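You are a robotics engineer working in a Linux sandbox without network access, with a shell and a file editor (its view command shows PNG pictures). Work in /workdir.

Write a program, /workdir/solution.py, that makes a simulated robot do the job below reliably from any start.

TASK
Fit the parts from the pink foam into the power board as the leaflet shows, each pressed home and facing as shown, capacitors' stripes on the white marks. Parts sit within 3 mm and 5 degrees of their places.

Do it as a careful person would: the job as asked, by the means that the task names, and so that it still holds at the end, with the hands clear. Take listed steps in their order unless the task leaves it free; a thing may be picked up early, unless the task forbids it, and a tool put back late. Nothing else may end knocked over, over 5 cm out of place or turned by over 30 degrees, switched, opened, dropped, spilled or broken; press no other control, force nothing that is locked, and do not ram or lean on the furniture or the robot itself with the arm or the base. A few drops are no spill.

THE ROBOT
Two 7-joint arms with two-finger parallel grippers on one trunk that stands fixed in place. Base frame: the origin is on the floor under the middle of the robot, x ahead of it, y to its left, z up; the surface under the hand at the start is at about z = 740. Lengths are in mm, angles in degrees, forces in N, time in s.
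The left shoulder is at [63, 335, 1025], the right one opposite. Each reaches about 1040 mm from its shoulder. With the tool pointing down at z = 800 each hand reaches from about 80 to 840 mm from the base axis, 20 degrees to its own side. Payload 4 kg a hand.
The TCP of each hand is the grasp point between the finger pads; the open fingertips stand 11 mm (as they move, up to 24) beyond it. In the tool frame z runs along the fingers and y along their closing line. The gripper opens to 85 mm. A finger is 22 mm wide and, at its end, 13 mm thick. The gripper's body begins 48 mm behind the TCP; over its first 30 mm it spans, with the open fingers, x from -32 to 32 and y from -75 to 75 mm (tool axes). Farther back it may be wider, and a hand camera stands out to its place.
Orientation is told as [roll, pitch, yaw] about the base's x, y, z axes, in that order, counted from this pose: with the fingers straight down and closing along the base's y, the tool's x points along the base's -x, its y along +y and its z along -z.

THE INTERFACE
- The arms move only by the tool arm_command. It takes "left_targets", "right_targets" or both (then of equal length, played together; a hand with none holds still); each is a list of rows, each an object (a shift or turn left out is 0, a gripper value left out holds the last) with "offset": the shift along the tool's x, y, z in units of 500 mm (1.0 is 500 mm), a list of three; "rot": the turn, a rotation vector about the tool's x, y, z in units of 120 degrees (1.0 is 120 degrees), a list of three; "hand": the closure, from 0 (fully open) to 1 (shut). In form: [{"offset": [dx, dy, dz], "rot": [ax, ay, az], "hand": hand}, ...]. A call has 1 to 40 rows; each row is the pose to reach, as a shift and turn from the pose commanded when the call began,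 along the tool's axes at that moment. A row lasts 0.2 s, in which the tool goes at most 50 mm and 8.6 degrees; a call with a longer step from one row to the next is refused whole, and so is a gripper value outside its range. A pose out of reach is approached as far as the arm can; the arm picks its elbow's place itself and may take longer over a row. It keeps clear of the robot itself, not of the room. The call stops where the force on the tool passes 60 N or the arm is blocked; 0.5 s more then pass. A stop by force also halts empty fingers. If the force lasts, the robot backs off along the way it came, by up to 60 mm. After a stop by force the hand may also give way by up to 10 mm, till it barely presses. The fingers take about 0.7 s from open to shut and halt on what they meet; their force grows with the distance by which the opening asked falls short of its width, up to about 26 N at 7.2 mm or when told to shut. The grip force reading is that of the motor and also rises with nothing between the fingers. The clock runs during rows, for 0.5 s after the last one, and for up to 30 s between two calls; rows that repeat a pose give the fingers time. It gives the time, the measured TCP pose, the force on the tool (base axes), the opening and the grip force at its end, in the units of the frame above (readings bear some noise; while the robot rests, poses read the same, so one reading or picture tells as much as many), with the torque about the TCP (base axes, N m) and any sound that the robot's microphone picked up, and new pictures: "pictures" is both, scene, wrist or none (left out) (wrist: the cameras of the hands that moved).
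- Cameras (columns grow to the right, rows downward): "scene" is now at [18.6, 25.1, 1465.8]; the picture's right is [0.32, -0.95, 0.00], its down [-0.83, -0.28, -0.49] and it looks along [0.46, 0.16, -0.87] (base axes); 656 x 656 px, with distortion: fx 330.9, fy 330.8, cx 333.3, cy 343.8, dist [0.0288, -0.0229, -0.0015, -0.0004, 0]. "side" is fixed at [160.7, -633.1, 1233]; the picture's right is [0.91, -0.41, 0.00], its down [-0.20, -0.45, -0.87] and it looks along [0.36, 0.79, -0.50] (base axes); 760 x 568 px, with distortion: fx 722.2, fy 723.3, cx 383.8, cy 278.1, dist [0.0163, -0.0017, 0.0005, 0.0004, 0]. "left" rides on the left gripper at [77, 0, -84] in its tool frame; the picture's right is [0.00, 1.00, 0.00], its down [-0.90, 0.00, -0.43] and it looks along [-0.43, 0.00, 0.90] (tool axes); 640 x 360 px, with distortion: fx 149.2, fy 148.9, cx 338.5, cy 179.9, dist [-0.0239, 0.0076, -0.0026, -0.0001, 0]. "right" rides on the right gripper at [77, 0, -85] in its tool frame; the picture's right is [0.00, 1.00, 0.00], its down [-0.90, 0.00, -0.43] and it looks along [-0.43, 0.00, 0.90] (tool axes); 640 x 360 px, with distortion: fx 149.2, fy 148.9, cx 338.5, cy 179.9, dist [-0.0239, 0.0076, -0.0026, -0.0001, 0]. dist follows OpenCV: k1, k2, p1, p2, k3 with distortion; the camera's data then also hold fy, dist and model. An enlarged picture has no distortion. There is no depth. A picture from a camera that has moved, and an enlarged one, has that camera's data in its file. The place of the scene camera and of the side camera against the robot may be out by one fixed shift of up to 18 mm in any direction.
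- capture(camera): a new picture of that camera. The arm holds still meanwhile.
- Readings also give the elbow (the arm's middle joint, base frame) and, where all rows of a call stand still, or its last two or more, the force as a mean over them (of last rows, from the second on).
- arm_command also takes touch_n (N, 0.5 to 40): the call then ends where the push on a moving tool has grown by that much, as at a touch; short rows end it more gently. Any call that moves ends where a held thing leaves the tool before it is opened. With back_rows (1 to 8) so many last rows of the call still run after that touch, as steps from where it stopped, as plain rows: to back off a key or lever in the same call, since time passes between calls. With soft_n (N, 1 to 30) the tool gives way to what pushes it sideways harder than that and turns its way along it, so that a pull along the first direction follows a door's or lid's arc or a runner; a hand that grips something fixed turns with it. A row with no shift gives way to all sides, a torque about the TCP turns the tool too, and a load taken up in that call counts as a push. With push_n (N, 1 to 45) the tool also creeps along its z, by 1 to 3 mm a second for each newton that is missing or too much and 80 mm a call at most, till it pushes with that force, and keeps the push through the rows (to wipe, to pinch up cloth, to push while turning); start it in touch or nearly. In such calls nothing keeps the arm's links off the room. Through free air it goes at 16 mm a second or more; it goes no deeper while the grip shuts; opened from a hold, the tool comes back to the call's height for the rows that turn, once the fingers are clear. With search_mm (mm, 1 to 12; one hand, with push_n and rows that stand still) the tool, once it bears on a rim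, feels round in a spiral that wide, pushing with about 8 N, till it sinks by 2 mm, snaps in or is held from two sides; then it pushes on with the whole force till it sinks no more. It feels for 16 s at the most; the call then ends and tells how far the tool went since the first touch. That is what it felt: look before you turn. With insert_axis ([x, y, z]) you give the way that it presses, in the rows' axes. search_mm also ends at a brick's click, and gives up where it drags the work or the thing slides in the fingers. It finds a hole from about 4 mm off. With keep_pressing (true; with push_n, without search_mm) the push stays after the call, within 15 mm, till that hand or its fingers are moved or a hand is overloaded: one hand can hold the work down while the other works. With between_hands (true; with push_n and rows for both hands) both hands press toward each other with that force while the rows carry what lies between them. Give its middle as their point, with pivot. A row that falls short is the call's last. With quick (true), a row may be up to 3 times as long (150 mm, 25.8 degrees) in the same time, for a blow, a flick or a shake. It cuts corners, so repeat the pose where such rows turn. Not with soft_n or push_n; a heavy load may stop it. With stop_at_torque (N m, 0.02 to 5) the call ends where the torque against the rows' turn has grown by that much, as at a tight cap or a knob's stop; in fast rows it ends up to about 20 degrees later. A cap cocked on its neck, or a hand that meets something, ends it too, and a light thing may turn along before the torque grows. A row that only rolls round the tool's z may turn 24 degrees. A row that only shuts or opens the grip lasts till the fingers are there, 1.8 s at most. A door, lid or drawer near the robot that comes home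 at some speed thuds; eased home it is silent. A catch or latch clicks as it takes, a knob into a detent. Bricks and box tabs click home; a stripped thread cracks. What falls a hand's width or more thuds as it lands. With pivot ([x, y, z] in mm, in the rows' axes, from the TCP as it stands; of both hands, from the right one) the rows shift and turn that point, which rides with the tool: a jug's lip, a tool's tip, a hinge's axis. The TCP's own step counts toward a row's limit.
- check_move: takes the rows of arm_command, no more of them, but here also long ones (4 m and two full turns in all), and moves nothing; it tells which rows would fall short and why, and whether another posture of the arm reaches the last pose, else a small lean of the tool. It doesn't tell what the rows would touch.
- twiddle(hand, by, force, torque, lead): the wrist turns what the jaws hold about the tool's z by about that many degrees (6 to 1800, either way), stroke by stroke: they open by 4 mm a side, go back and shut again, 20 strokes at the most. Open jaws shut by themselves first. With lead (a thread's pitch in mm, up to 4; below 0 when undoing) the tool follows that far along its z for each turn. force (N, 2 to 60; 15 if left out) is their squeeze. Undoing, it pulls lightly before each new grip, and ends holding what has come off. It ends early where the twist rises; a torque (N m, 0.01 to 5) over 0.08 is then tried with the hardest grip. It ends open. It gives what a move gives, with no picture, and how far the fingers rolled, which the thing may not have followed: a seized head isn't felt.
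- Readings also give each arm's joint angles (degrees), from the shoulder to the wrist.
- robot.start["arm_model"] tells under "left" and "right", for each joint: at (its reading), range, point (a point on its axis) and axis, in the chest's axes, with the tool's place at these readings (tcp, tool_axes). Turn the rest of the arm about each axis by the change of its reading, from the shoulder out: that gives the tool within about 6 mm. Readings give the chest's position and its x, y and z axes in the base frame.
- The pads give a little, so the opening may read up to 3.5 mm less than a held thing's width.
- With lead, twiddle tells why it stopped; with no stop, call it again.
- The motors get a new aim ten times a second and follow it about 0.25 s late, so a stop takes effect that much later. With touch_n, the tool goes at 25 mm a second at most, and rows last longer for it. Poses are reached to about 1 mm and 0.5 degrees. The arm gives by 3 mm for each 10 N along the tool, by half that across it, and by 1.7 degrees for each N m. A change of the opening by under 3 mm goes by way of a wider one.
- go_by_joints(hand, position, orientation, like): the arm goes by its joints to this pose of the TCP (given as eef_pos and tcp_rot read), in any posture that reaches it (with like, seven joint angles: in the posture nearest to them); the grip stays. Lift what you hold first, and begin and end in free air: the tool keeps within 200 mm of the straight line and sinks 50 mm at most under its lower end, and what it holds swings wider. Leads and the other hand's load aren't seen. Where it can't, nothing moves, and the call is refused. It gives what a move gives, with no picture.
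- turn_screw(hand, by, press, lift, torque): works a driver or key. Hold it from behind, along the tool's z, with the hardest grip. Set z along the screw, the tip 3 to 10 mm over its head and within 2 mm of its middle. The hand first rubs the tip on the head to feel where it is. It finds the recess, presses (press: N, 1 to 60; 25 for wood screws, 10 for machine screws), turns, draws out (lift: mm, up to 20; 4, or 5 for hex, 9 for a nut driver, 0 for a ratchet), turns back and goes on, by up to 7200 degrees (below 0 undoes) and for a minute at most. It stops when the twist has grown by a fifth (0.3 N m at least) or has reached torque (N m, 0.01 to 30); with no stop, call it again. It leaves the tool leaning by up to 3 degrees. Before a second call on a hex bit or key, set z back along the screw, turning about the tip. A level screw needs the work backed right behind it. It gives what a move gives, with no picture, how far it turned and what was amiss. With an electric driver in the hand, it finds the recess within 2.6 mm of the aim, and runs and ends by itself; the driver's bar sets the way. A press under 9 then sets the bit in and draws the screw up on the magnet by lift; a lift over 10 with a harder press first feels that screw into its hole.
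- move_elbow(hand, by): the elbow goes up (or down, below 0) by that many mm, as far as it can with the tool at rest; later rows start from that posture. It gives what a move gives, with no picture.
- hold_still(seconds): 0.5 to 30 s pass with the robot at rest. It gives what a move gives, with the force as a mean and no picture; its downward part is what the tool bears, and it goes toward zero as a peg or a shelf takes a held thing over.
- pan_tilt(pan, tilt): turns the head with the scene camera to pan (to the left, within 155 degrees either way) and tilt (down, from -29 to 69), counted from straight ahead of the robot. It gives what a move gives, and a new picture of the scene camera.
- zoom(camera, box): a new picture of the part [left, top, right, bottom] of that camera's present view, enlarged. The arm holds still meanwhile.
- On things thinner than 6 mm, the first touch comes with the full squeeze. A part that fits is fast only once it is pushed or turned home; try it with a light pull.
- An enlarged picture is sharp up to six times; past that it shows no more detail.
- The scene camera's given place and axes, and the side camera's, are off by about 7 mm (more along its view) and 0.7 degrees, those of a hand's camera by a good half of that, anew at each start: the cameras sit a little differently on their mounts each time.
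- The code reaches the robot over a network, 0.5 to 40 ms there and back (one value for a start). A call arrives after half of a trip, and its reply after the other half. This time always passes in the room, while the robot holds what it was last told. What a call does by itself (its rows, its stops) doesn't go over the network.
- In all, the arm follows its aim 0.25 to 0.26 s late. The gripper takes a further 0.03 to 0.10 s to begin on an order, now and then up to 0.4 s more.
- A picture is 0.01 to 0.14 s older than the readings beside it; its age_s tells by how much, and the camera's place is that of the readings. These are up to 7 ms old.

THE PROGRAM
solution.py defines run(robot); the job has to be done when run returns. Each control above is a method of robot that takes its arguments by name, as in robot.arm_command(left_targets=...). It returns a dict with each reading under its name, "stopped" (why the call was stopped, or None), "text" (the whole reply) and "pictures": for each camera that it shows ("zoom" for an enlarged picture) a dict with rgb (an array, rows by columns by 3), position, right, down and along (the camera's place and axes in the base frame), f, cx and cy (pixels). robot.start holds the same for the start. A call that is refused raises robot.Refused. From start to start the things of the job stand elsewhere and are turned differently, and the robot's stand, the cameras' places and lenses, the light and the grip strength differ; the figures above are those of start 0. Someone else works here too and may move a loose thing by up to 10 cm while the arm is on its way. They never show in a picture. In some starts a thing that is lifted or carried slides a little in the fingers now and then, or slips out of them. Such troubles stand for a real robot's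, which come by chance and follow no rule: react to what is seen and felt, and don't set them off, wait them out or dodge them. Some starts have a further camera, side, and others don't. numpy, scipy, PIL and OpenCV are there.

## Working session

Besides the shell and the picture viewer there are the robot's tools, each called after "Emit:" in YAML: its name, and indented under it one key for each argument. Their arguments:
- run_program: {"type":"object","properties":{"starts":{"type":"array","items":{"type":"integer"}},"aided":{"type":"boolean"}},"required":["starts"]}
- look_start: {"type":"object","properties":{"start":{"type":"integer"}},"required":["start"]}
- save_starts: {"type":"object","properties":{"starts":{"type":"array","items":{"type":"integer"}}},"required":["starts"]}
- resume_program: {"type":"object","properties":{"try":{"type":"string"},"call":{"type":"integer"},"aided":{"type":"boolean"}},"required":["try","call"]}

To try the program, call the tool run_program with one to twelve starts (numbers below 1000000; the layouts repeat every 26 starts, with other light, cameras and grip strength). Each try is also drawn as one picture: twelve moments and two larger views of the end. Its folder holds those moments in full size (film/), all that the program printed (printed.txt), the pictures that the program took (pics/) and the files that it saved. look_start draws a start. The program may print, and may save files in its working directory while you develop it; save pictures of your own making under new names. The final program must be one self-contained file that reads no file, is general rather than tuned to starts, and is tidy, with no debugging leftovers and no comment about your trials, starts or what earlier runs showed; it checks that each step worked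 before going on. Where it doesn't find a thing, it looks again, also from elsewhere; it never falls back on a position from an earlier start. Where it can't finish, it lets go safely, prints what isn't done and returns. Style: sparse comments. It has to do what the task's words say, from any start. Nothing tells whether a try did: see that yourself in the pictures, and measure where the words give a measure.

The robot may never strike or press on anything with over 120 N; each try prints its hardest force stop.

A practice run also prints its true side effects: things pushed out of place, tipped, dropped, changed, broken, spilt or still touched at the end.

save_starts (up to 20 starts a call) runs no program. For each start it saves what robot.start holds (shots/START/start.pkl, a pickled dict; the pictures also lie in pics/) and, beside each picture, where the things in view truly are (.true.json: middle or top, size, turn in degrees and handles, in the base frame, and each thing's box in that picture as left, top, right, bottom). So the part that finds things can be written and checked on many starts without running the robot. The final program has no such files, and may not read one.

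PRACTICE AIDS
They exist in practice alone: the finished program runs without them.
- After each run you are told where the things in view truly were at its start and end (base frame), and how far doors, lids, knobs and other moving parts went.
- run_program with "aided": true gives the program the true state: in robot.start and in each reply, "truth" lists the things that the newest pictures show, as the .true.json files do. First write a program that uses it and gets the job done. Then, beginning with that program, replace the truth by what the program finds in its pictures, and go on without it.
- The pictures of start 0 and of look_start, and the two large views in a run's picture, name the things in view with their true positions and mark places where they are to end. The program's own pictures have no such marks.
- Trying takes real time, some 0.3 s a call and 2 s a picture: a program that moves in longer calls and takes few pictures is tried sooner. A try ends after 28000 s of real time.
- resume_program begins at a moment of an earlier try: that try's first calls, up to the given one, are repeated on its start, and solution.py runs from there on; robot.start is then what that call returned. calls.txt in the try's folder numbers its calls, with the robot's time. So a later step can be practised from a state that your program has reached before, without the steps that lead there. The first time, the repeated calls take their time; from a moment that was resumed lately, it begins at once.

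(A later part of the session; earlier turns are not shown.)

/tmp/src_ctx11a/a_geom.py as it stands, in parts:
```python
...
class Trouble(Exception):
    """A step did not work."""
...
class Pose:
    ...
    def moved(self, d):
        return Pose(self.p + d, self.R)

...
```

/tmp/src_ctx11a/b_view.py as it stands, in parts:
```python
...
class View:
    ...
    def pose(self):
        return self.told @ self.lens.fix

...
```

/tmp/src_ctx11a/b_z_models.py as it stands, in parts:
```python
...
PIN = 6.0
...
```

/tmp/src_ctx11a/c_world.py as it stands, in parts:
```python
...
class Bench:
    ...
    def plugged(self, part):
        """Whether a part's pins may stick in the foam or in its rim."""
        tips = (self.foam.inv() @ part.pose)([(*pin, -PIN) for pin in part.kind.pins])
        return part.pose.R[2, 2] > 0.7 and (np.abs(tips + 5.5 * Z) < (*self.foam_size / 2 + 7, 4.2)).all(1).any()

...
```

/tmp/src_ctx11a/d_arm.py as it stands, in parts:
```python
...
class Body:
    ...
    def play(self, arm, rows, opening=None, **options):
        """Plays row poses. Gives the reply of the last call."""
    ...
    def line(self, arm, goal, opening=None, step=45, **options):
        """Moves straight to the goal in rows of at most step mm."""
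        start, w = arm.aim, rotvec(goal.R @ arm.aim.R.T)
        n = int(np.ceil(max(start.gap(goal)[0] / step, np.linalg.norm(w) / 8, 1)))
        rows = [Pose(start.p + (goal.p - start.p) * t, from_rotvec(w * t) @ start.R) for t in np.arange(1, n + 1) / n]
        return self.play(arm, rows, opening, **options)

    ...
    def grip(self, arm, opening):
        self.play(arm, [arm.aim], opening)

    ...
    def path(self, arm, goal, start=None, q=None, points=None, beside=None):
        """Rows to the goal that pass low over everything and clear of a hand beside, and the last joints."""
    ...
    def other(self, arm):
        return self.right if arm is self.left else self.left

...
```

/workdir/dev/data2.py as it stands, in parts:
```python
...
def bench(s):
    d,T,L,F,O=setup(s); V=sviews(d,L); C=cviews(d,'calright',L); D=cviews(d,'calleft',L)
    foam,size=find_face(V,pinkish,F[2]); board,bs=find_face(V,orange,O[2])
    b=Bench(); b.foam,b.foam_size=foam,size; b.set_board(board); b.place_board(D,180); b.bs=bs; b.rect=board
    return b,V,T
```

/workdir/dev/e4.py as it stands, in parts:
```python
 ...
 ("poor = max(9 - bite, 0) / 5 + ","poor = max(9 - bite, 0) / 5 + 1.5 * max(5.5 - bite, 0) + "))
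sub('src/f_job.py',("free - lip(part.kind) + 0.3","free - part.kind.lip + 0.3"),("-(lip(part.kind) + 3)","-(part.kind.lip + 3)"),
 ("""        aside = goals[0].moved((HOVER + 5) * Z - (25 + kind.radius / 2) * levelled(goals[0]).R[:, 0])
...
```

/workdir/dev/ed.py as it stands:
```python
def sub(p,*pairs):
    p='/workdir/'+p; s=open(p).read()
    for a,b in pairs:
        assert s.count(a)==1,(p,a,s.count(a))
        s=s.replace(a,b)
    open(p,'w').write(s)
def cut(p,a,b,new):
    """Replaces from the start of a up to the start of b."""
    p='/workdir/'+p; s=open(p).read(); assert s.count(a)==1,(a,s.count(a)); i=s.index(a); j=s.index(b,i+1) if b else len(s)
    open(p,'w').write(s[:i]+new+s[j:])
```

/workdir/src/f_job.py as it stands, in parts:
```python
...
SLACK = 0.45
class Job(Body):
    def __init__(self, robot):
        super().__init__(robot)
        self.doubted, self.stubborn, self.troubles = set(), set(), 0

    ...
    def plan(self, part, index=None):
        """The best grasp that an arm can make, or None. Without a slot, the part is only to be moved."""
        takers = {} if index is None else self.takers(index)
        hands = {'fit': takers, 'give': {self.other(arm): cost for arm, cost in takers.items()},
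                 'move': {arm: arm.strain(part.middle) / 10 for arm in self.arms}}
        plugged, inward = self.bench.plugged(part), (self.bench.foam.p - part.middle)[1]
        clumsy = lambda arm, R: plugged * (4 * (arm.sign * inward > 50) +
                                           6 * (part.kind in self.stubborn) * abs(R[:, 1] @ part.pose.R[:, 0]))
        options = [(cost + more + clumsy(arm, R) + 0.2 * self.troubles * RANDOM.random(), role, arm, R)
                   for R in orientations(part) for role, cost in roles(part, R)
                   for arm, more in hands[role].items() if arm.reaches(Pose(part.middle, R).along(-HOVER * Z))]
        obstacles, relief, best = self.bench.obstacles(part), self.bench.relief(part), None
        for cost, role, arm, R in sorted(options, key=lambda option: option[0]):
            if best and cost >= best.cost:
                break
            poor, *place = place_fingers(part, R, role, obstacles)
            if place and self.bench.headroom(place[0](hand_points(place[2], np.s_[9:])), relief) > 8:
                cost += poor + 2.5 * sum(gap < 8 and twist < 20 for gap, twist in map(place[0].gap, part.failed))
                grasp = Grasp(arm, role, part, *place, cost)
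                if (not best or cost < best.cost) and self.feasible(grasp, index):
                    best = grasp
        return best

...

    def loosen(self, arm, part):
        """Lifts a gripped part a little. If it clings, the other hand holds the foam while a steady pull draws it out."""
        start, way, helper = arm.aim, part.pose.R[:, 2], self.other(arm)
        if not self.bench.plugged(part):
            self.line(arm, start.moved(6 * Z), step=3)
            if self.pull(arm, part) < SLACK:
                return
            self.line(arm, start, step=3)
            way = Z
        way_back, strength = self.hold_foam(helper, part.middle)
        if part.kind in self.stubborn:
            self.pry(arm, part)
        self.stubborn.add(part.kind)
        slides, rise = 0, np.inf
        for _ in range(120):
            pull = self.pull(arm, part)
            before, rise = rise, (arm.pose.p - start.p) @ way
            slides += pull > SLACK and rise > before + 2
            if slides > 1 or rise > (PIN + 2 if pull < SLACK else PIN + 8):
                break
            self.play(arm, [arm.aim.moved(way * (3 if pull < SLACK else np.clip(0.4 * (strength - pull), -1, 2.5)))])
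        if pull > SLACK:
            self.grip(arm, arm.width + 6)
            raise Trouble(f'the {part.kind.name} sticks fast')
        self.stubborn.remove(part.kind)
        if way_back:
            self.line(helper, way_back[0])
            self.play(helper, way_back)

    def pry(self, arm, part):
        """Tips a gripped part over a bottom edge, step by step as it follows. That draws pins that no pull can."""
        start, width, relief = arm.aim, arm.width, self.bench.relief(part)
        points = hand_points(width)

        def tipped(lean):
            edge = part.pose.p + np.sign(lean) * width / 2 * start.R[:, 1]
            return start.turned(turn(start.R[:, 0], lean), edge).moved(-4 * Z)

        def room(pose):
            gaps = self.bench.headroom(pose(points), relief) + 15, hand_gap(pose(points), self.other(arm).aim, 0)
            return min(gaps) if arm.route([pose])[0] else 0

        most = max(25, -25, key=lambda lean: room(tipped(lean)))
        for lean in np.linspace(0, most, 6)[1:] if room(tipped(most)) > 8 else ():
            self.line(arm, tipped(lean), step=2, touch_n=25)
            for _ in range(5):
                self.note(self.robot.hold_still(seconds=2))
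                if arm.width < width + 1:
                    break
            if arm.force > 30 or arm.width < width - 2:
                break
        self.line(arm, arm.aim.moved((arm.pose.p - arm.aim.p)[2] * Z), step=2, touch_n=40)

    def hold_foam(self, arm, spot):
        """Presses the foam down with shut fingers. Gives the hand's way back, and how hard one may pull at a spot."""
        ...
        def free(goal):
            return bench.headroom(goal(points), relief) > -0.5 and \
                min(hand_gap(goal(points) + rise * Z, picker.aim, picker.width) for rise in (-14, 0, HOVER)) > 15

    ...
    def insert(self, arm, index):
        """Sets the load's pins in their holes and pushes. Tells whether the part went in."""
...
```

```bash
cd /workdir; cp -r src /tmp/src_ctx12a; cat > /tmp/e.py <<'E'
from ed import *
cut('src/f_job.py','    def loosen(self, arm, part):','    def pry(self','''    def loosen(self, arm, part):
        """Lifts a gripped part a little. If it clings, the other hand holds the foam while it is drawn out."""
        start, way, helper = arm.aim, part.pose.R[:, 2], self.other(arm)
        if not self.bench.plugged(part):
            self.line(arm, start.moved(6 * Z), step=3)
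            if self.pull(arm, part) < SLACK:
                return
            self.line(arm, start, step=3)
            way = Z
        way_back, strength = self.hold_foam(helper, part.middle)
        if part.kind in self.stubborn:
            self.pry(arm, part)
        if not self.draw_out(arm, part, way, strength):
            self.stubborn.add(part.kind)
            self.grip(arm, arm.width + 6)
            raise Trouble(f'the {part.kind.name} sticks fast')
        self.stubborn.discard(part.kind)
        if way_back:
            self.line(helper, way_back[0])
            self.play(helper, way_back)

    def draw_out(self, arm, part, way, strength):
        """Pulls steadily till a part is free. Gives up where the fingers slide on it."""
        start, slides, rise = arm.pose.p, 0, np.inf
        for _ in range(120):
            pull = self.pull(arm, part)
            before, rise = rise, (arm.pose.p - start) @ way
            slides += pull > SLACK and (rise > PIN + 1 or rise > before + 1.2 and pull < strength / 2)
            if slides > 2 or arm.width < 3:
                break
            if pull < SLACK and rise > PIN + 2:
                return True
            self.play(arm, [arm.aim.moved(way * (3 if pull < SLACK else np.clip(0.4 * (strength - pull), -1, 2.5)))])
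        return False

''')
E
dev/py /tmp/e.py; sed -n '/def loosen/,/def hold_foam/p' src/f_job.py | tail -32; cat > solution.py <<'E'
import sys; sys.path.insert(0,'/workdir/dev')
import harness
harness.SECONDS=1200; harness.TROUBLES=6; harness.LIMIT=3; harness.FIRST={s:[1] for s in (17,43,69,95)}
run=harness.run
E
grep -n "STEPS" -A14 src/b_z_models.py | head -30
```

```text
            if slides > 2 or arm.width < 3:
                break
            if pull < SLACK and rise > PIN + 2:
                return True
            self.play(arm, [arm.aim.moved(way * (3 if pull < SLACK else np.clip(0.4 * (strength - pull), -1, 2.5)))])
        return False

    def pry(self, arm, part):
        """Tips a gripped part over a bottom edge, step by step as it follows. That draws pins that no pull can."""
        start, width, relief = arm.aim, arm.width, self.bench.relief(part)
        points = hand_points(width)

        def tipped(lean):
            edge = part.pose.p + np.sign(lean) * width / 2 * start.R[:, 1]
            return start.turned(turn(start.R[:, 0], lean), edge).moved(-4 * Z)

        def room(pose):
            gaps = self.bench.headroom(pose(points), relief) + 15, hand_gap(pose(points), self.other(arm).aim, 0)
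            return min(gaps) if arm.route([pose])[0] else 0

        most = max(25, -25, key=lambda lean: room(tipped(lean)))
        for lean in np.linspace(0, most, 6)[1:] if room(tipped(most)) > 8 else ():
            self.line(arm, tipped(lean), step=2, touch_n=25)
            for _ in range(5):
                self.note(self.robot.hold_still(seconds=2))
                if arm.width < width + 1:
                    break
            if arm.force > 30 or arm.width < width - 2:
                break
        self.line(arm, arm.aim.moved((arm.pose.p - arm.aim.p)[2] * Z), step=2, touch_n=40)

    def hold_foam(self, arm, spot):
153:STEPS = [
154-    [('AC', -103, -62), ('DC', 104, 20)],
155-    [('C4', -50, -20), ('CX', -64, -62), ('CX', -98, 20)],
156-    [('BD', -50, 62), ('RY', -18, -62)],
157-    [('C3', 68, -62), ('C3', 102, -62), ('C2', 66, -20), ('C2', 102, -20), ('C2', 66, 20)],
158-    [('LF', -98, -20), ('LF', -98, 62)],
159-    [('T2', 28, -62), ('T1', 12, 0)],
160-    [('HS', 5, 62), ('HS', 75, 62)],
161-    [('C1', -48, 20)],
162-]
163-
164-
165-def fingertip(opening):
166-    """How far the fingers reach beyond the TCP."""
167-    return np.sqrt(57.5 ** 2 - (opening / 2 - 5.5) ** 2) - 33
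```

Emit:
run_program:
  starts: [17,43,69,95]
  aided: true

```text
start 17: the program ran to its end; ended at 438 s after 300 calls; force stops 0; side effects: none; picture: runs/036_start17/film.png
truly, at the start (base frame, mm): bare power board middle [417.0, 298.0, 755.0], turned -90.0 degrees; mains connector middle [277.0, -125.0, 745.0], turned -44.0 degrees; output connector middle [542.0, -167.0, 745.0], turned 74.0 degrees; mains capacitor middle [403.0, 37.0, 759.0], turned -81.0 degrees; mains capacitor middle [589.0, -214.0, 745.0], turned -98.0 degrees; film capacitor middle [288.0, -67.0, 744.0], turned 136.0 degrees; relay middle [476.0, 91.0, 747.0], turned 126.0 degrees; rectifier middle [443.0, -45.0, 760.0], turned -90.0 degrees; electrolytic capacitor middle [541.0, 105.0, 747.0], turned -78.0 degrees; electrolytic capacitor middle [279.0, 70.0, 747.0], turned 74.0 degrees; electrolytic capacitor middle [575.0, 9.0, 748.0], turned 89.0 degrees; electrolytic capacitor middle [444.0, -248.0, 748.0], turned -93.0 degrees; electrolytic capacitor middle [586.0, 114.0, 748.0], turned 18.0 degrees; line choke middle [575.0, -62.0, 749.0], turned 151.0 degrees; line choke middle [303.0, -13.0, 749.0], turned -87.0 degrees; standby transformer middle [262.0, 145.0, 751.0], turned 119.0 degrees
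truly, at the end (base frame, mm): bare power board middle [417.0, 298.0, 755.0], turned -90.0 degrees; mains connector middle [277.0, -125.0, 745.0], turned -44.0 degrees; output connector middle [542.0, -167.0, 745.0], turned 74.0 degrees; mains capacitor middle [438.0, 396.0, 776.0], turned 90.0 degrees; mains capacitor middle [355.0, 362.0, 776.0], turned 90.0 degrees; film capacitor middle [397.0, 348.0, 775.0], turned 90.0 degrees; relay middle [476.0, 91.0, 747.0], turned 126.0 degrees; rectifier middle [443.0, -47.0, 760.0], turned -90.0 degrees; electrolytic capacitor middle [541.0, 105.0, 747.0], turned -78.0 degrees; electrolytic capacitor middle [279.0, 70.0, 747.0], turned 74.0 degrees; electrolytic capacitor middle [575.0, 9.0, 748.0], turned 89.0 degrees; electrolytic capacitor middle [444.0, -248.0, 748.0], turned -93.0 degrees; electrolytic capacitor middle [586.0, 114.0, 748.0], turned 18.0 degrees; line choke middle [575.0, -62.0, 749.0], turned 151.0 degrees; line choke middle [303.0, -13.0, 749.0], turned -87.0 degrees; standby transformer middle [262.0, 145.0, 751.0], turned 119.0 degrees

start 43: the program ran to its end; ended at 469 s after 296 calls; force stops 0; side effects: none; picture: runs/036_start43/film.png
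truly, at the start (base frame, mm): bare power board middle [417.0, 298.0, 755.0], turned -90.0 degrees; mains connector middle [277.0, -125.0, 745.0], turned -44.0 degrees; output connector middle [542.0, -167.0, 745.0], turned 74.0 degrees; mains capacitor middle [403.0, 37.0, 759.0], turned -81.0 degrees; mains capacitor middle [589.0, -214.0, 745.0], turned -98.0 degrees; film capacitor middle [288.0, -67.0, 744.0], turned 136.0 degrees; relay middle [476.0, 91.0, 747.0], turned 126.0 degrees; rectifier middle [443.0, -45.0, 760.0], turned -90.0 degrees; electrolytic capacitor middle [541.0, 105.0, 747.0], turned -78.0 degrees; electrolytic capacitor middle [279.0, 70.0, 747.0], turned 74.0 degrees; electrolytic capacitor middle [575.0, 9.0, 748.0], turned 89.0 degrees; electrolytic capacitor middle [444.0, -248.0, 748.0], turned -93.0 degrees; electrolytic capacitor middle [586.0, 114.0, 748.0], turned 18.0 degrees; line choke middle [575.0, -62.0, 749.0], turned 151.0 degrees; line choke middle [303.0, -13.0, 749.0], turned -87.0 degrees; standby transformer middle [262.0, 145.0, 751.0], turned 119.0 degrees
truly, at the end (base frame, mm): bare power board middle [417.0, 298.0, 755.0], turned -90.0 degrees; mains connector middle [277.0, -125.0, 745.0], turned -44.0 degrees; output connector middle [542.0, -167.0, 745.0], turned 74.0 degrees; mains capacitor middle [437.0, 395.0, 776.0], turned -90.0 degrees; mains capacitor middle [355.0, 362.0, 776.0], turned 90.0 degrees; film capacitor middle [397.0, 348.0, 775.0], turned 90.0 degrees; relay middle [476.0, 91.0, 747.0], turned 126.0 degrees; rectifier middle [440.0, -39.0, 760.0], turned -90.0 degrees; electrolytic capacitor middle [541.0, 105.0, 747.0], turned -78.0 degrees; electrolytic capacitor middle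 [279.0, 70.0, 747.0], turned 74.0 degrees; electrolytic capacitor middle [575.0, 9.0, 748.0], turned 89.0 degrees; electrolytic capacitor middle [444.0, -248.0, 748.0], turned -93.0 degrees; electrolytic capacitor middle [586.0, 114.0, 748.0], turned 18.0 degrees; line choke middle [575.0, -62.0, 749.0], turned 151.0 degrees; line choke middle [303.0, -13.0, 749.0], turned -87.0 degrees; standby transformer middle [262.0, 145.0, 751.0], turned 119.0 degrees

start 69: the program ran to its end; ended at 561 s after 393 calls; force stops 0; side effects: none; picture: runs/036_start69/film.png
truly, at the start (base frame, mm): bare power board middle [417.0, 298.0, 755.0], turned -90.0 degrees; mains connector middle [277.0, -125.0, 745.0], turned -44.0 degrees; output connector middle [542.0, -167.0, 745.0], turned 74.0 degrees; mains capacitor middle [403.0, 37.0, 759.0], turned -81.0 degrees; mains capacitor middle [589.0, -214.0, 745.0], turned -98.0 degrees; film capacitor middle [288.0, -67.0, 744.0], turned 136.0 degrees; relay middle [476.0, 91.0, 747.0], turned 126.0 degrees; rectifier middle [443.0, -45.0, 760.0], turned -90.0 degrees; electrolytic capacitor middle [541.0, 105.0, 747.0], turned -78.0 degrees; electrolytic capacitor middle [279.0, 70.0, 747.0], turned 74.0 degrees; electrolytic capacitor middle [575.0, 9.0, 748.0], turned 89.0 degrees; electrolytic capacitor middle [444.0, -248.0, 748.0], turned -93.0 degrees; electrolytic capacitor middle [586.0, 114.0, 748.0], turned 18.0 degrees; line choke middle [575.0, -62.0, 749.0], turned 151.0 degrees; line choke middle [303.0, -13.0, 749.0], turned -87.0 degrees; standby transformer middle [262.0, 145.0, 751.0], turned 119.0 degrees
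truly, at the end (base frame, mm): bare power board middle [417.0, 298.0, 755.0], turned -90.0 degrees; mains connector middle [277.0, -125.0, 745.0], turned -44.0 degrees; output connector middle [542.0, -167.0, 745.0], turned 74.0 degrees; mains capacitor middle [438.0, 396.0, 776.0], turned 90.0 degrees; mains capacitor middle [355.0, 362.0, 776.0], turned 90.0 degrees; film capacitor middle [397.0, 348.0, 775.0], turned 90.0 degrees; relay middle [476.0, 91.0, 747.0], turned 126.0 degrees; rectifier middle [441.0, -42.0, 760.0], turned -90.0 degrees; electrolytic capacitor middle [541.0, 105.0, 747.0], turned -78.0 degrees; electrolytic capacitor middle [279.0, 70.0, 747.0], turned 74.0 degrees; electrolytic capacitor middle [575.0, 9.0, 748.0], turned 89.0 degrees; electrolytic capacitor middle [444.0, -248.0, 748.0], turned -93.0 degrees; electrolytic capacitor middle [586.0, 114.0, 748.0], turned 18.0 degrees; line choke middle [575.0, -62.0, 749.0], turned 151.0 degrees; line choke middle [303.0, -13.0, 749.0], turned -87.0 degrees; standby transformer middle [262.0, 145.0, 751.0], turned 119.0 degrees

start 95: the program ran to its end; ended at 462 s after 306 calls; force stops 0; side effects: none; picture: runs/036_start95/film.png
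truly, at the start (base frame, mm): bare power board middle [417.0, 298.0, 755.0], turned -90.0 degrees; mains connector middle [277.0, -125.0, 745.0], turned -44.0 degrees; output connector middle [542.0, -167.0, 745.0], turned 74.0 degrees; mains capacitor middle [403.0, 37.0, 759.0], turned -81.0 degrees; mains capacitor middle [589.0, -214.0, 745.0], turned -98.0 degrees; film capacitor middle [288.0, -67.0, 744.0], turned 136.0 degrees; relay middle [476.0, 91.0, 747.0], turned 126.0 degrees; rectifier middle [443.0, -45.0, 760.0], turned -90.0 degrees; electrolytic capacitor middle [541.0, 105.0, 747.0], turned -78.0 degrees; electrolytic capacitor middle [279.0, 70.0, 747.0], turned 74.0 degrees; electrolytic capacitor middle [575.0, 9.0, 748.0], turned 89.0 degrees; electrolytic capacitor middle [444.0, -248.0, 748.0], turned -93.0 degrees; electrolytic capacitor middle [586.0, 114.0, 748.0], turned 18.0 degrees; line choke middle [575.0, -62.0, 749.0], turned 151.0 degrees; line choke middle [303.0, -13.0, 749.0], turned -87.0 degrees; standby transformer middle [262.0, 145.0, 751.0], turned 119.0 degrees
truly, at the end (base frame, mm): bare power board middle [417.0, 298.0, 755.0], turned -90.0 degrees; mains connector middle [277.0, -125.0, 745.0], turned -44.0 degrees; output connector middle [542.0, -167.0, 745.0], turned 74.0 degrees; mains capacitor middle [437.0, 395.0, 776.0], turned 90.0 degrees; mains capacitor middle [355.0, 362.0, 776.0], turned 90.0 degrees; film capacitor middle [397.0, 348.0, 775.0], turned 90.0 degrees; relay middle [476.0, 91.0, 747.0], turned 126.0 degrees; rectifier middle [450.0, -49.0, 760.0], turned -94.0 degrees; electrolytic capacitor middle [541.0, 105.0, 747.0], turned -78.0 degrees; electrolytic capacitor middle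 [279.0, 70.0, 747.0], turned 74.0 degrees; electrolytic capacitor middle [575.0, 9.0, 748.0], turned 89.0 degrees; electrolytic capacitor middle [444.0, -248.0, 748.0], turned -93.0 degrees; electrolytic capacitor middle [586.0, 114.0, 748.0], turned 18.0 degrees; line choke middle [579.0, -65.0, 749.0], turned 155.0 degrees; line choke middle [303.0, -13.0, 749.0], turned -87.0 degrees; standby transformer middle [262.0, 145.0, 751.0], turned 119.0 degrees
```

```bash
cd /workdir; for s in 17 43 69 95; do echo "== $s"; grep -E "plan|pull|hold |TROUBLE|== fit|VERDICT" runs/036_start$s/events.txt | sed -E 's/ pull CX / /; s/ other / o/' | awk '{ if ($0 ~ / z /) printf "%s|", $2":"$4":"$6":"$7; else print "\n"substr($0,1,110)}' | grep -v '^$'; done
```

```text
== 17
#68 plan C4 give right cost 1.5 tilt 1 w 24.0/34 at [282.8 -73.4 766. ]
pull:-0.08:772.9:w|
#114 == fit 2 C4 DONE clock 151.3 cpu 36 q3 40.4 16.6
#123 plan CX give right cost 1.1 tilt 1 w 22.0/32 at [ 596.6 -215.6  766.5]
0.22:772.4:21.8:o1|
#171 == fit 3 CX DONE clock 217.0 cpu 39 q3 22.3 -11.6
#178 plan CX fit left cost 0.0 tilt 0 w 22.0/32 at [403.2  37.  783.4]
#190  hold True strength 8.0 force 15 gap 88
0.02:784.3:22.1:o15|1.63:788.8:22.1:o15|0.18:790.8:22.1:o16|-1.22:795.0:0.0:o16|
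#198 TROUBLE in loosen Trouble the mains capacitor sticks fast
#211 plan CX fit left cost 0.1 tilt 1 w 11.0/21 at [406.3  38.1 783.6]
#226  hold True strength 8.0 force 16 gap 110
-25.52:784.2:10.9:o16|-18.84:784.3:10.9:o17|-9.29:784.4:10.9:o17|-2.69:784.1:10.9:o18|0.03:786.7:10.9:o17|0.04:789.4:10.9:o17|-0.08:791.8:10.9:o17|-0.00:795.7:10.9:o18|
#291 == fit 4 CX DONE clock 423.0 cpu 48 q3 -58.7 43.4
#298 VERDICT 3 good of 15 fitted 3 AC[526.  -78.  -28.5]46 DC[361.  105.  -28.5]-16 RY[225. 121. -30.]36 BD[39
== 43
#70 plan C4 give right cost 1.7 tilt 2 w 24.0/34 at [282.7 -72.5 767. ]
pull:-0.05:772.7:w|
#112 == fit 2 C4 DONE clock 158.4 cpu 31 q3 40.9 54.0
#121 plan CX give right cost 1.2 tilt 2 w 22.0/32 at [ 597.5 -215.1  766.8]
0.01:773.9:22.0:o1|
#164 == fit 3 CX DONE clock 223.6 cpu 35 q3 -6.4 -2.1
#172 plan CX fit left cost 0.0 tilt 1 w 22.0/32 at [403.4  37.  784.2]
#186  hold True strength 8.0 force 17 gap 69
0.02:784.7:22.1:o18|4.49:787.2:22.1:o17|2.37:788.3:22.1:o16|1.94:790.4:22.1:o16|-1.01:795.0:0.0:o16|
#196 TROUBLE in loosen Trouble the mains capacitor sticks fast
#211 plan CX fit left cost 0.1 tilt 2 w 11.0/21 at [402.6  37.1 784. ]
#224  hold True strength 8.0 force 15 gap 88
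-7.91:784.0:11.1:o14|-0.47:784.1:11.1:o14|0.15:786.8:10.6:o14|-0.16:789.8:10.6:o14|-0.10:793.3:10.6:o15|
#286 == fit 4 CX DONE clock 450.0 cpu 43 q3 44.2 23.8
#293 VERDICT 3 good of 15 fitted 3 AC[526.  -78.  -28.5]46 DC[361.  105.  -28.5]-16 RY[225. 121. -30.]36 BD[38
== 69
#71 plan C4 give right cost 1.6 tilt 1 w 24.0/34 at [282.3 -72.1 766.3]
pull:-0.04:772.9:w|
#116 == fit 2 C4 DONE clock 157.0 cpu 33 q3 21.0 39.6
#125 plan CX give right cost 1.2 tilt 2 w 22.0/32 at [ 596.4 -213.9  766.7]
#132 TROUBLE in pick Trouble the fingers did not close on the mains capacitor as planned
#132 PRINT trying again: the fingers did not close on the mains capacitor as planned
#142 plan CX fit left cost 0.0 tilt 0 w 11.0/21 at [403.5  37.3 784.5]
#154  hold True strength 8.0 force 18 gap 87
0.51:785.9:10.9:o17|1.77:788.1:11.1:o17|3.20:790.3:10.8:o16|-4.25:794.7:0.0:o18|
#162 TROUBLE in loosen Trouble the mains capacitor sticks fast
#174 TROUBLE in inspect Lost the mains capacitor is not where it was seen
#225 plan CX move right cost 3.1 tilt 1 w 22.0/32 at [ 536.  -278.3  766.1]
0.06:771.7:21.9:o1|
#245 == fit 3 CX not yet clock 334.4 cpu 59 q3 -20.9 29.9
#252 plan CX give right cost 1.1 tilt 1 w 22.0/32 at [404.3 -87.  779.3]
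-0.05:785.5:22.0:o1|
#296 == fit 3 CX DONE clock 395.3 cpu 62 q3 32.4 19.9
#305 plan CX fit left cost 0.0 tilt 1 w 11.0/21 at [402.6  40.7 784.3]
#321  hold True strength 8.0 force 18 gap 111
-16.62:781.7:14.8:o15|-10.47:781.9:14.8:o16|-5.16:782.9:14.8:o17|-2.33:785.2:12.2:o15|-1.66:786.1:11.2:o17|0.01:788.7:11.2:o16|0.08:792.0:11.2:o17|
#384 == fit 4 CX DONE clock 543.7 cpu 66 q3 24.4 -23.9
#390 VERDICT 3 good of 15 fitted 3 AC[526.  -78.  -28.5]46 DC[361.  105.  -28.5]-16 RY[225. 121. -30.]36 BD[39
== 95
#71 plan C4 give right cost 1.7 tilt 2 w 24.0/34 at [281.7 -73.1 767.2]
pull:0.17:774.0:w|
#119 == fit 2 C4 DONE clock 170.4 cpu 34 q3 43.4 54.9
#128 plan CX give right cost 1.1 tilt 1 w 22.0/32 at [ 596.1 -216.1  766.3]
0.10:772.4:21.7:o1|
#175 == fit 3 CX DONE clock 239.0 cpu 38 q3 7.7 -1.5
#183 plan CX fit left cost 0.0 tilt 0 w 22.0/32 at [403.2  36.7 783.9]
#196  hold True strength 8.0 force 19 gap 88
0.02:783.7:21.9:o20|0.85:787.8:21.9:o20|-0.05:788.6:21.9:o18|1.00:792.0:21.9:o18|-2.84:795.0:0.1:o19|
#206 TROUBLE in loosen Trouble the mains capacitor sticks fast
#221 plan CX fit left cost 0.1 tilt 1 w 11.0/21 at [415.7  36.3 784.4]
#237  hold True strength 6.5 force 15 gap 134
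-20.64:783.0:14.1:o16|-14.39:783.0:14.1:o15|-8.87:783.5:14.1:o16|-4.91:784.2:14.1:o15|-1.33:785.8:13.2:o15|-2.62:788.3:11.2:o14|0.04:790.5:11.2:o14|-0.11:793.3:11.2:o14|
#297 == fit 4 CX DONE clock 448.5 cpu 46 q3 49.2 26.2
#304 VERDICT 3 good of 15 fitted 3 AC[526.  -78.  -28.5]46 DC[361.  105.  -28.5]-16 RY[225. 121. -30.]36 BD[39
```

```bash
cd /workdir; cat > /tmp/e.py <<'E'
from ed import *
sub('src/f_job.py',
("self.doubted, self.stubborn, self.troubles = set(), set(), 0","self.doubted, self.tugged, self.troubles = set(), [], 0"),
("""        plugged, inward = self.bench.plugged(part), (self.bench.foam.p - part.middle)[1]
        clumsy = lambda arm, R: plugged * (4 * (arm.sign * inward > 50) +
                                           6 * (part.kind in self.stubborn) * abs(R[:, 1] @ part.pose.R[:, 0]))
""","""        plugged, stubborn, inward = self.bench.plugged(part), self.stubborn(part), (self.bench.foam.p - part.middle)[1]

        def clumsy(arm, R):
            return 4 * plugged * (arm.sign * inward > 50) + 6 * stubborn * abs(R[:, 1] @ part.pose.R[:, 0])

"""),
("""        if part.kind in self.stubborn:
            self.pry(arm, part)
        if not self.draw_out(arm, part, way, strength):
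            self.stubborn.add(part.kind)
""","""        if self.stubborn(part):
            self.pry(arm, part)
        self.tugged.append((part.kind, part.middle))
        if not self.draw_out(arm, part, way, strength):
"""),
("        self.stubborn.discard(part.kind)\n",""),
("""    def loosen(self, arm, part):""",'''    def stubborn(self, part):
        """Whether a part still stands in the foam where it was pulled at before."""
        return self.bench.plugged(part) and \\
            any(kind is part.kind and np.linalg.norm(spot - part.middle) < 30 for kind, spot in self.tugged)

    def loosen(self, arm, part):'''))
E
dev/py /tmp/e.py; cat src/b_view.py src/b_z_models.py
```

```text
# ---------------------------------------------------------------- pictures

class Lens:
    """How a camera really sits on its mount, against what is told."""

    def __init__(self):
        self.fix, self.gain = Pose(), 1.0


class View:
    def __init__(self, picture, lens, covers=()):
        self.rgb, self.lens, self.covers = picture['rgb'], lens, list(covers)
        axes = Rotation.from_matrix(np.array([picture['right'], picture['down'], picture['along']]).T)
        self.told = Pose(picture['position'], axes.as_matrix())
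        self.f, self.centre = picture['f'], np.array([picture['cx'], picture['cy']])
        self.size = np.array(self.rgb.shape[1::-1])

    @property
    def pose(self):
        return self.told @ self.lens.fix

    @cached_property
    def bins(self):
        return colour_bins(self.rgb).astype(np.uint16)

    @property
    def matrix(self):
        f, back = self.f * self.lens.gain, self.pose.inv()
        return np.array([[f, 0, self.centre[0]], [0, f, self.centre[1]], [0, 0, 1]]) @ np.c_[back.R, back.p]

    def project(self, points):
        M = self.matrix
        q = np.asarray(points, float) @ M[:, :3].T + M[:, 3]
        return q[..., :2] / np.maximum(q[..., 2:], 1e-3)

    def shows(self, points, margin=0):
        uv = self.project(points)
        return ((uv >= margin) & (uv <= self.size - 1 - margin)).all(-1)

    def rays(self, uv):
        xy = (np.asarray(uv, float) - self.centre) / (self.f * self.lens.gain)
        return np.concatenate([xy, np.ones_like(xy[..., :1])], -1) @ self.pose.R.T

    def on_level(self, uv, z):
        rays, eye = self.rays(uv), self.pose.p
        return eye + rays * (z - eye[2]) / np.minimum(rays[..., 2:], -1e-3)

    def scale(self, point):
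        """Pixels per mm at a point."""
        return self.f / max(self.pose.inv()(point)[2], 1)

    def silhouette(self, solids, margin=0):
        """The pixels that the solids take up."""
        mask = np.zeros(self.rgb.shape[:2], np.uint8)
        for solid in solids:
            ahead = solid.corners[self.pose.inv()(solid.corners)[:, 2] > 10]
            if len(ahead) > 2:
                cv2.fillConvexPoly(mask, cv2.convexHull(self.project(ahead).astype(np.int32)), 1)
        return cv2.dilate(mask, np.ones((2 * margin + 1,) * 2)) > 0

    def flatten(self, image, grid, z):
        """An image of this view as it lies on a level, with 0 where nothing is seen."""
        to_grid = np.array([[grid.step, 0, grid.low[0]], [0, grid.step, grid.low[1]], [0, 0, z], [0, 0, 1]])
        H = self.matrix @ to_grid
        flat = cv2.warpPerspective(image, H, grid.shape[::-1], flags=cv2.INTER_LINEAR | cv2.WARP_INVERSE_MAP)
        flat[H[2, 0] * np.arange(grid.shape[1]) + H[2, 1] * np.arange(grid.shape[0])[:, None] + H[2, 2] <= 0] = 0
        return flat


def stitch(pictures):
    """One picture from several enlarged ones that a camera took from one place."""
    f = min(picture['f'] for picture in pictures)
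    spans = np.array([(np.array([(0, 0), picture['rgb'].shape[1::-1]]) - (picture['cx'], picture['cy'])) * f / picture['f']
                      for picture in pictures])
    low, size = spans[:, 0].min(0), (spans[:, 1].max(0) - spans[:, 0].min(0)).astype(int)
    total = 0
    for picture, span in zip(pictures, spans):
        rows, columns = (np.minimum(np.arange(n), np.arange(n)[::-1]) + 1.0 for n in picture['rgb'].shape[:2])
        weight = np.outer(rows, columns).astype(np.float32)[..., None]
        shift = np.c_[np.eye(2) * f / picture['f'], span[0] - low]
        total = total + cv2.warpAffine(np.dstack([picture['rgb'] * weight, weight]), shift, tuple(size.tolist()))
    rgb = np.rint(total[..., :3] / np.maximum(total[..., 3:], 1e-6)).astype(np.uint8)
    return dict(pictures[0], rgb=rgb, f=f, cx=-low[0], cy=-low[1])


class Grid:
    """Cells on the table: columns run along x, rows along y."""

    def __init__(self, centre, reach, step):
        self.low, self.step = np.asarray(centre[:2]) - reach, step
        self.shape = tuple(int(n) for n in (np.ones(2) * reach * 2 / step + 1)[::-1])

    def points(self, z=0.0):
        rows, columns = np.indices(self.shape)
        return np.dstack([self.at(rows, columns), np.broadcast_to(z, self.shape)])

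    def at(self, rows, columns):
        return self.low + self.step * np.stack([columns, rows], -1)

    def cells(self, points):
        index = np.rint((np.asarray(points)[..., :2] - self.low) / self.step).astype(int)
        return np.clip(index[..., 1], 0, self.shape[0] - 1), np.clip(index[..., 0], 0, self.shape[1] - 1)


def hue_mask(rgb, low, high, saturation, value=40):
    h, s, v = cv2.split(cv2.cvtColor(rgb, cv2.COLOR_RGB2HSV))
    return ((h.astype(int) * 2 - low) % 360 <= (high - low) % 360) & (s >= saturation) & (v >= value)


def pinkish(rgb):
    return hue_mask(rgb, 335, 14, 30, 110) & ~hue_mask(rgb, 335, 14, 150)


def orange(rgb):
    return hue_mask(rgb, 22, 44, 140, 70)


def printed_board(rgb):
    return hue_mask(rgb, 22, 48, 50, 70) | (rgb.min(-1) > 0.7 * rgb.max(-1)) & (rgb[..., 0] > 110)


def find_dots(view, centre, ground):
    """Pixels of the small dark holes in a level face of the given colour."""
    grid = Grid(centre, 160, 0.4)
    red = view.flatten(view.rgb[..., 0].astype(np.float32), grid, centre[2])
    plain = view.flatten(ground(view.rgb).astype(np.float32), grid, centre[2])
    blur = lambda image, mm: cv2.GaussianBlur(image, (0, 0), mm / grid.step)
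    dark = 1 - blur(red, 0.8) / (blur(red, 2.5) + 1)
    ring = np.hypot(*np.mgrid[-10:11, -10:11]) * grid.step
    ring = ((ring > 2.8) & (ring < 4)).astype(np.float32)
    ringed = cv2.filter2D(plain, -1, ring / ring.sum()) > 0.6
    rows, columns = np.nonzero((dark == cv2.dilate(dark, np.ones((7, 7)))) & (dark > 0.2) & ringed)
    found = []
    for r, c in zip(rows, columns):
        patch = dark[r - 1:r + 2, c - 1:c + 2]
        if patch.shape != (3, 3):
            continue
        slope = np.array([patch[1, 2] - patch[1, 0], patch[2, 1] - patch[0, 1]]) / 2
        cross = (patch[2, 2] + patch[0, 0] - patch[0, 2] - patch[2, 0]) / 4
        bend = np.array([[patch[1] @ [1, -2, 1], cross], [cross, patch[:, 1] @ [1, -2, 1]]])
        if np.linalg.det(bend) > 0.19 * np.trace(bend) ** 2:
            found.append([*(grid.at(r, c) - np.linalg.solve(bend, slope) * grid.step), centre[2]])
    found = np.reshape(found, (-1, 3))
    return view.project(found[view.shows(found, 8)])


def best_shift(moving, fixed, reach, tolerance):
    """The shift that lays most of the moving points on fixed ones, and how many."""
    shifts = (fixed[None] - moving[:, None]).reshape(-1, 2)
    shifts = shifts[np.linalg.norm(shifts, axis=1) < reach]
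    if not len(shifts):
        return np.zeros(2), 0
    near = np.linalg.norm(shifts[None] - shifts[:, None], axis=2) / tolerance
    best = np.clip(1 - near ** 2, 0, 1).sum(1).argmax()
    return shifts[near[best] < 1].mean(0), int((near[best] < 1).sum())


def calibrate(views, centre, ground):
    """Finds the mount of a camera from the holes of one face, seen from all sides. Gives the face's height."""
    lens, dots = views[0].lens, [find_dots(view, centre, ground) for view in views]

    def spots(x):
        lens.fix, lens.gain = Pose(x[:3], from_rotvec(x[3:6])), 1 + x[6] / 100
        return [view.on_level(uv, centre[2] + x[7])[:, :2] for view, uv in zip(views, dots)]

    def misses(x, groups):
        points = np.vstack(spots(x))
        counts = np.bincount(groups)
        means = np.c_[np.bincount(groups, points[:, 0]), np.bincount(groups, points[:, 1])] / counts[:, None]
        return (points - means[groups])[counts[groups] > 1].ravel()

    x, usual = np.zeros(8), np.array([4, 4, 4, 0.5, 0.5, 0.5, 0.2, 15])
    for reach, tolerance in ((20, 2.4), (5, 1.5), (1, 0.8)):
        known, groups = np.zeros((0, 2)), []
        for points in spots(x):
            for point in points + best_shift(points, known, reach, tolerance)[0]:
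                gaps = np.linalg.norm(known - point, axis=1)
                if len(gaps) and gaps.min() < tolerance:
                    groups.append(gaps.argmin())
                else:
                    groups.append(len(known))
                    known = np.vstack([known, point])
        groups = np.array(groups, int)
        if len(groups) - len(known) < 30:
            spots(np.zeros(8))
            raise Trouble('too few holes were seen to calibrate a camera')
        x = least_squares(lambda x: np.r_[misses(x, groups), 0.15 * x / usual], x, loss='cauchy',
                          f_scale=tolerance / 4).x
    spots(x)
    return centre[2] + x[7]


# ---------------------------------------------------------------- models

PIN = 6.0

# Each paint: its colour in good light, its darkest shade and its gloss.
PAINTS = {
    'white': ((245, 238, 222), 0.35, 8), 'beige': ((222, 200, 146), 0.33, 12), 'yellow': ((205, 176, 38), 0.55, 26),
    'red': ((175, 51, 42), 0.52, 27), 'cyan': ((45, 141, 169), 0.42, 28), 'blue': ((40, 64, 140), 0.45, 21),
    'green': ((42, 92, 54), 0.42, 15), 'lime': ((58, 156, 80), 0.45, 16), 'black': ((55, 50, 48), 0.28, 12),
    'copper': ((186, 79, 26), 0.18, 5), 'brown': ((66, 42, 35), 0.42, 14), 'metal': ((214, 211, 204), 0.22, 30),
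}


class Solid:
    """A convex body of one paint."""

    def __init__(self, corners, paint=None, planes=None):
        self.corners, self.paint = np.asarray(corners, float), paint
        self.planes = np.unique(ConvexHull(corners).equations.round(5), axis=0) if planes is None else planes

    def placed(self, pose):
        normals = self.planes[:, :3] @ pose.R.T
        return Solid(pose(self.corners), self.paint, np.c_[normals, self.planes[:, 3] - normals @ pose.p])

    def distance(self, points):
        """At most the distance of the points from the body; below 0 inside."""
        return (points @ self.planes[:, :3].T + self.planes[:, 3]).max(-1)


def block(xs, ys, zs, paint=None, bevel=0.0):
    spans = np.array([(-s / 2, s / 2) if np.isscalar(s) else s for s in (xs, ys, zs)], float)
    signs = np.array(list(itertools.product((-1, 1), repeat=3)))
    halves = np.abs(spans[:, 1] - spans[:, 0]) / 2 - bevel * (1 - np.eye(3))
    return Solid(spans.mean(1) + (signs[:, None] * halves).reshape(-1, 3), paint)


def lathe(profile, paint, pose=Pose(), angles=np.arange(0, 360, 15)):
    a = np.radians(angles)
    return Solid(pose(np.vstack([np.c_[r * np.cos(a), r * np.sin(a), 0 * a + z] for r, z in profile])), paint)


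def plain_box(width, depth, height, paint, bevel):
    return [block(width, depth, (0, height), paint, bevel)]


def printed_box(width, depth, height, paint, ink):
    lines = [block(width * share, (y - depth / 20, y + depth / 20), (height - 0.5, height + 0.1), ink)
             for share, y in ((0.7, -0.22 * depth), (0.42, 0), (0.7, 0.22 * depth))]
    return plain_box(width, depth, height, paint, 0.9) + lines


def socket(width, paint):
    walls = [block(width, (s * 4.2, s * 5), (2, 13), paint) for s in (-1, 1)]
    ends = [block((s * (width / 2 - 0.8), s * width / 2), 10, (2, 13), paint) for s in (-1, 1)]
    return [block(width, 10, (0, 2), paint), block(width - 1.6, 8.4, (2, 8), 'black')] + walls + ends


def can(width, height, paint):
    r = width / 2
    stripe = [(r + 0.1, 0.12 * height), (r + 0.1, height - 0.8), (r - 0.7, height + 0.1), (0.78 * r, height + 0.1)]
    return [lathe([(r - 0.6, 0), (r, 0.8), (r, height - 0.9), (r - 0.8, height)], paint),
            lathe([(0.76 * r, height - 1), (0.76 * r, height + 0.15)], 'metal'),
            lathe(stripe, 'white', angles=np.linspace(151, 209, 5))]


def choke():
    coil = lathe([(8.6, -9.5), (8.6, 9.5)], 'copper', Pose((0, 0, 12.6), turn(Y, 90)), np.arange(0, 360, 20))
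    ends = [block((s * 9, s * 13), 18, (3, 23.5), 'black') for s in (-1, 1)]
    return ends + [block(26, 18, (0, 4.3), 'black'), block(26, 6.8, (21, 25), 'black'),
                   block(1.4, 17.8, (3, 21.7), 'black'), coil]


def transformer(width, depth, height, paint):
    return [block(0.645 * width, 0.91 * depth, (2, height), paint, 1.6 + width / 36),
            block(0.74 * width, depth, (0, 3.6 + width / 36), 'black'),
            block(width - 0.4, 0.5 * depth, (0, 0.885 * height), 'black', 0.7),
            block(width, 0.26 * depth, (0.13 * height, 0.885 * height + 0.3), paint),
            block(0.44 * width, (-0.38 * depth, -0.165 * depth), (height - 1, height + 0.15), 'white')]


def transformer_bulk(width, depth, height):
    return [block(0.72 * width, depth, (0, height)), block(width, 0.5 * depth, (0, 0.885 * height))]


def heat_sink():
    fins = [block((x - 0.55, x + 0.55), (1, 9.3), (0, 33), 'metal') for x in np.linspace(-19.3, 19.3, 7)]
    screw = lathe([(2.3, 5.5), (2.3, 7.2)], 'metal', Pose((0, 0, 17.6), turn(X, 90)), np.arange(0, 360, 45))
    return [block(39.7, (-1, 1.6), (0, 33), 'metal'), block(15, (-6, -1), (2, 22.5), 'black'), screw] + fins


def skin(solids, step):
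    """Points spread over the outside of some solids."""
    points = []
    for solid in solids:
        low, high = solid.corners.min(0), solid.corners.max(0)
        ticks = [np.linspace(a, b, int((b - a) / step) + 2) for a, b in zip(low, high)]
        lattice = np.stack(np.meshgrid(*ticks), -1).reshape(-1, 3)
        out = lattice @ solid.planes[:, :3].T + solid.planes[:, 3]
        lattice -= out.max(1, keepdims=True) * solid.planes[out.argmax(1), :3]
        points.append(lattice[(np.abs(out.max(1)) < 0.5 * step) & (solid.distance(lattice) < 0.3)])
    points = np.vstack(points)
    return points[np.min([solid.distance(points) for solid in solids], 0) > -0.2]


class Kind:
    """A sort of part. Its frame is that of the board, with the origin under its body when it is home.

    The body is what the cameras see; the bulk, where it differs, is what the fingers meet. The lip is how
    much of its top the giving hand leaves to the taking one.
    """

    def __init__(self, name, body, pins, faces=False, rolls=False, bulk=None, lip=None):
        self.name, self.faces, self.rolls = name, faces, rolls
        self.pins = np.array([(-pins / 2, 0), (pins / 2, 0)] if np.isscalar(pins) else pins, float)
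        legs = [lathe([(0.15, -PIN), (0.65, 1.3 - PIN), (0.65, 0.5)], 'metal', Pose((*pin, 0)), np.arange(0, 360, 60))
                for pin in self.pins]
        self.solids, self.marks = body + legs, [solid for solid in body if np.ptp(solid.corners[:, 2]) < 0.7]
        corners = np.vstack([solid.corners for solid in body])
        self.low, self.high = corners.min(0), corners.max(0)
        self.height = round(self.high[2])
        self.lip = lip or np.clip(0.4 * self.height, 5.5, 9) + 1.5
        self.hull = Solid(np.vstack([solid.corners for solid in self.solids]))
        self.middle = (self.low + self.high) / 2
        self.radius = np.linalg.norm(self.hull.corners - self.middle, axis=1).max()
        self.paints = list(dict.fromkeys(solid.paint for solid in self.solids))
        self.skin = skin((bulk or body) + legs, 1.4)
        self.weight = 1.6e-5 * np.prod(self.high - self.low)
        self.stencils = None


KINDS = {
    'AC': Kind('mains connector', socket(14, 'white'), 8),
    'DC': Kind('output connector', socket(22, 'beige'), 16),
    'C4': Kind('film capacitor', printed_box(24, 9, 17, 'red', 'white'), 20),
    'CX': Kind('mains capacitor', printed_box(22, 11, 18, 'yellow', 'yellow'), 15),
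    'BD': Kind('rectifier', printed_box(26, 6, 20, 'black', 'white'), 18),
    'RY': Kind('relay', printed_box(20, 15, 20, 'cyan', 'white'), 12),
    'C2': Kind('green capacitor', can(16, 25, 'green'), 7.5, faces=True, rolls=True),
    'C3': Kind('blue capacitor', can(13, 21, 'blue'), 5, faces=True, rolls=True),
    'LF': Kind('line choke', choke(), 18, bulk=[block(26, 18, (0, 25))]),
    'T1': Kind('main transformer', transformer(44, 48, 32, 'yellow'), [(-12, -20), (12, -20), (0, 20)], faces=True,
               bulk=transformer_bulk(44, 48, 32)),
    'T2': Kind('standby transformer', transformer(23, 22, 20, 'lime'), 13, faces=True,
               bulk=transformer_bulk(23, 22, 20)),
    'HS': Kind('heat sink', heat_sink(), 30, faces=True, lip=8,
               bulk=[block(40, (-1, 9.3), (0, 33)), block(15, (-6, 0), (2, 22.5))]),
    'C1': Kind('bulk capacitor', can(29.7, 40, 'brown'), 10, faces=True, rolls=True),
}

# The places on the board, in the order of the leaflet's steps.
STEPS = [
    [('AC', -103, -62), ('DC', 104, 20)],
    [('C4', -50, -20), ('CX', -64, -62), ('CX', -98, 20)],
    [('BD', -50, 62), ('RY', -18, -62)],
    [('C3', 68, -62), ('C3', 102, -62), ('C2', 66, -20), ('C2', 102, -20), ('C2', 66, 20)],
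    [('LF', -98, -20), ('LF', -98, 62)],
    [('T2', 28, -62), ('T1', 12, 0)],
    [('HS', 5, 62), ('HS', 75, 62)],
    [('C1', -48, 20)],
]


def fingertip(opening):
    """How far the fingers reach beyond the TCP."""
    return np.sqrt(57.5 ** 2 - (opening / 2 - 5.5) ** 2) - 33


def hand_boxes(opening, width=None):
    """The spans in x, y and z of the pieces of a hand, while it closes from the opening to the width."""
    width = opening if width is None else width
    inner, outer, tip = width / 2, opening / 2, fingertip(width)
    finger = [(11, inner, outer + 7.5, tip - 38, tip), (8, outer + 7, outer + 13.5, tip - 40, tip - 5),
              (14, inner + 2, outer + 18, tip - 50, tip - 36), (20, 0, outer + 35, -80, tip - 45)]
    boxes = [((-x, x), sorted((s * a, s * b)), (back, front)) for x, a, b, back, front in finger for s in (-1, 1)]
    boxes += [((-38, 38), (-42, 42), (-140, -48)), ((30, 98), (-14, 14), (-130, -72)),
              ((-58, -30), (-25, 25), (-120, -75)), ((-45, 82), (-48, 48), (-170, -138)),
              ((-50, 50), (-50, 50), (-330, -170))]
    return np.array(boxes, float)


def hand_solids(opening):
    """What a hand hides from a camera."""
    boxes = hand_boxes(opening)[:9]
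    boxes[6, 1, 1], boxes[7, 1, 0], boxes[8, 0] = -opening / 2 - 2, opening / 2 + 2, (-32, 32)
    return [block(*box) for box in boxes]


def hand_points(opening, boxes=np.s_[:], step=9):
    points = []
    for box in hand_boxes(opening)[boxes]:
        ticks = [np.linspace(a, b, int((b - a) / (step if box[2, 1] > -100 else 3 * step)) + 2) for a, b in box]
        lattice = np.stack(np.meshgrid(*ticks), -1).reshape(-1, 3)
        points.append(lattice[(lattice[..., None] == box).any((1, 2))])
    return np.vstack(points)
```

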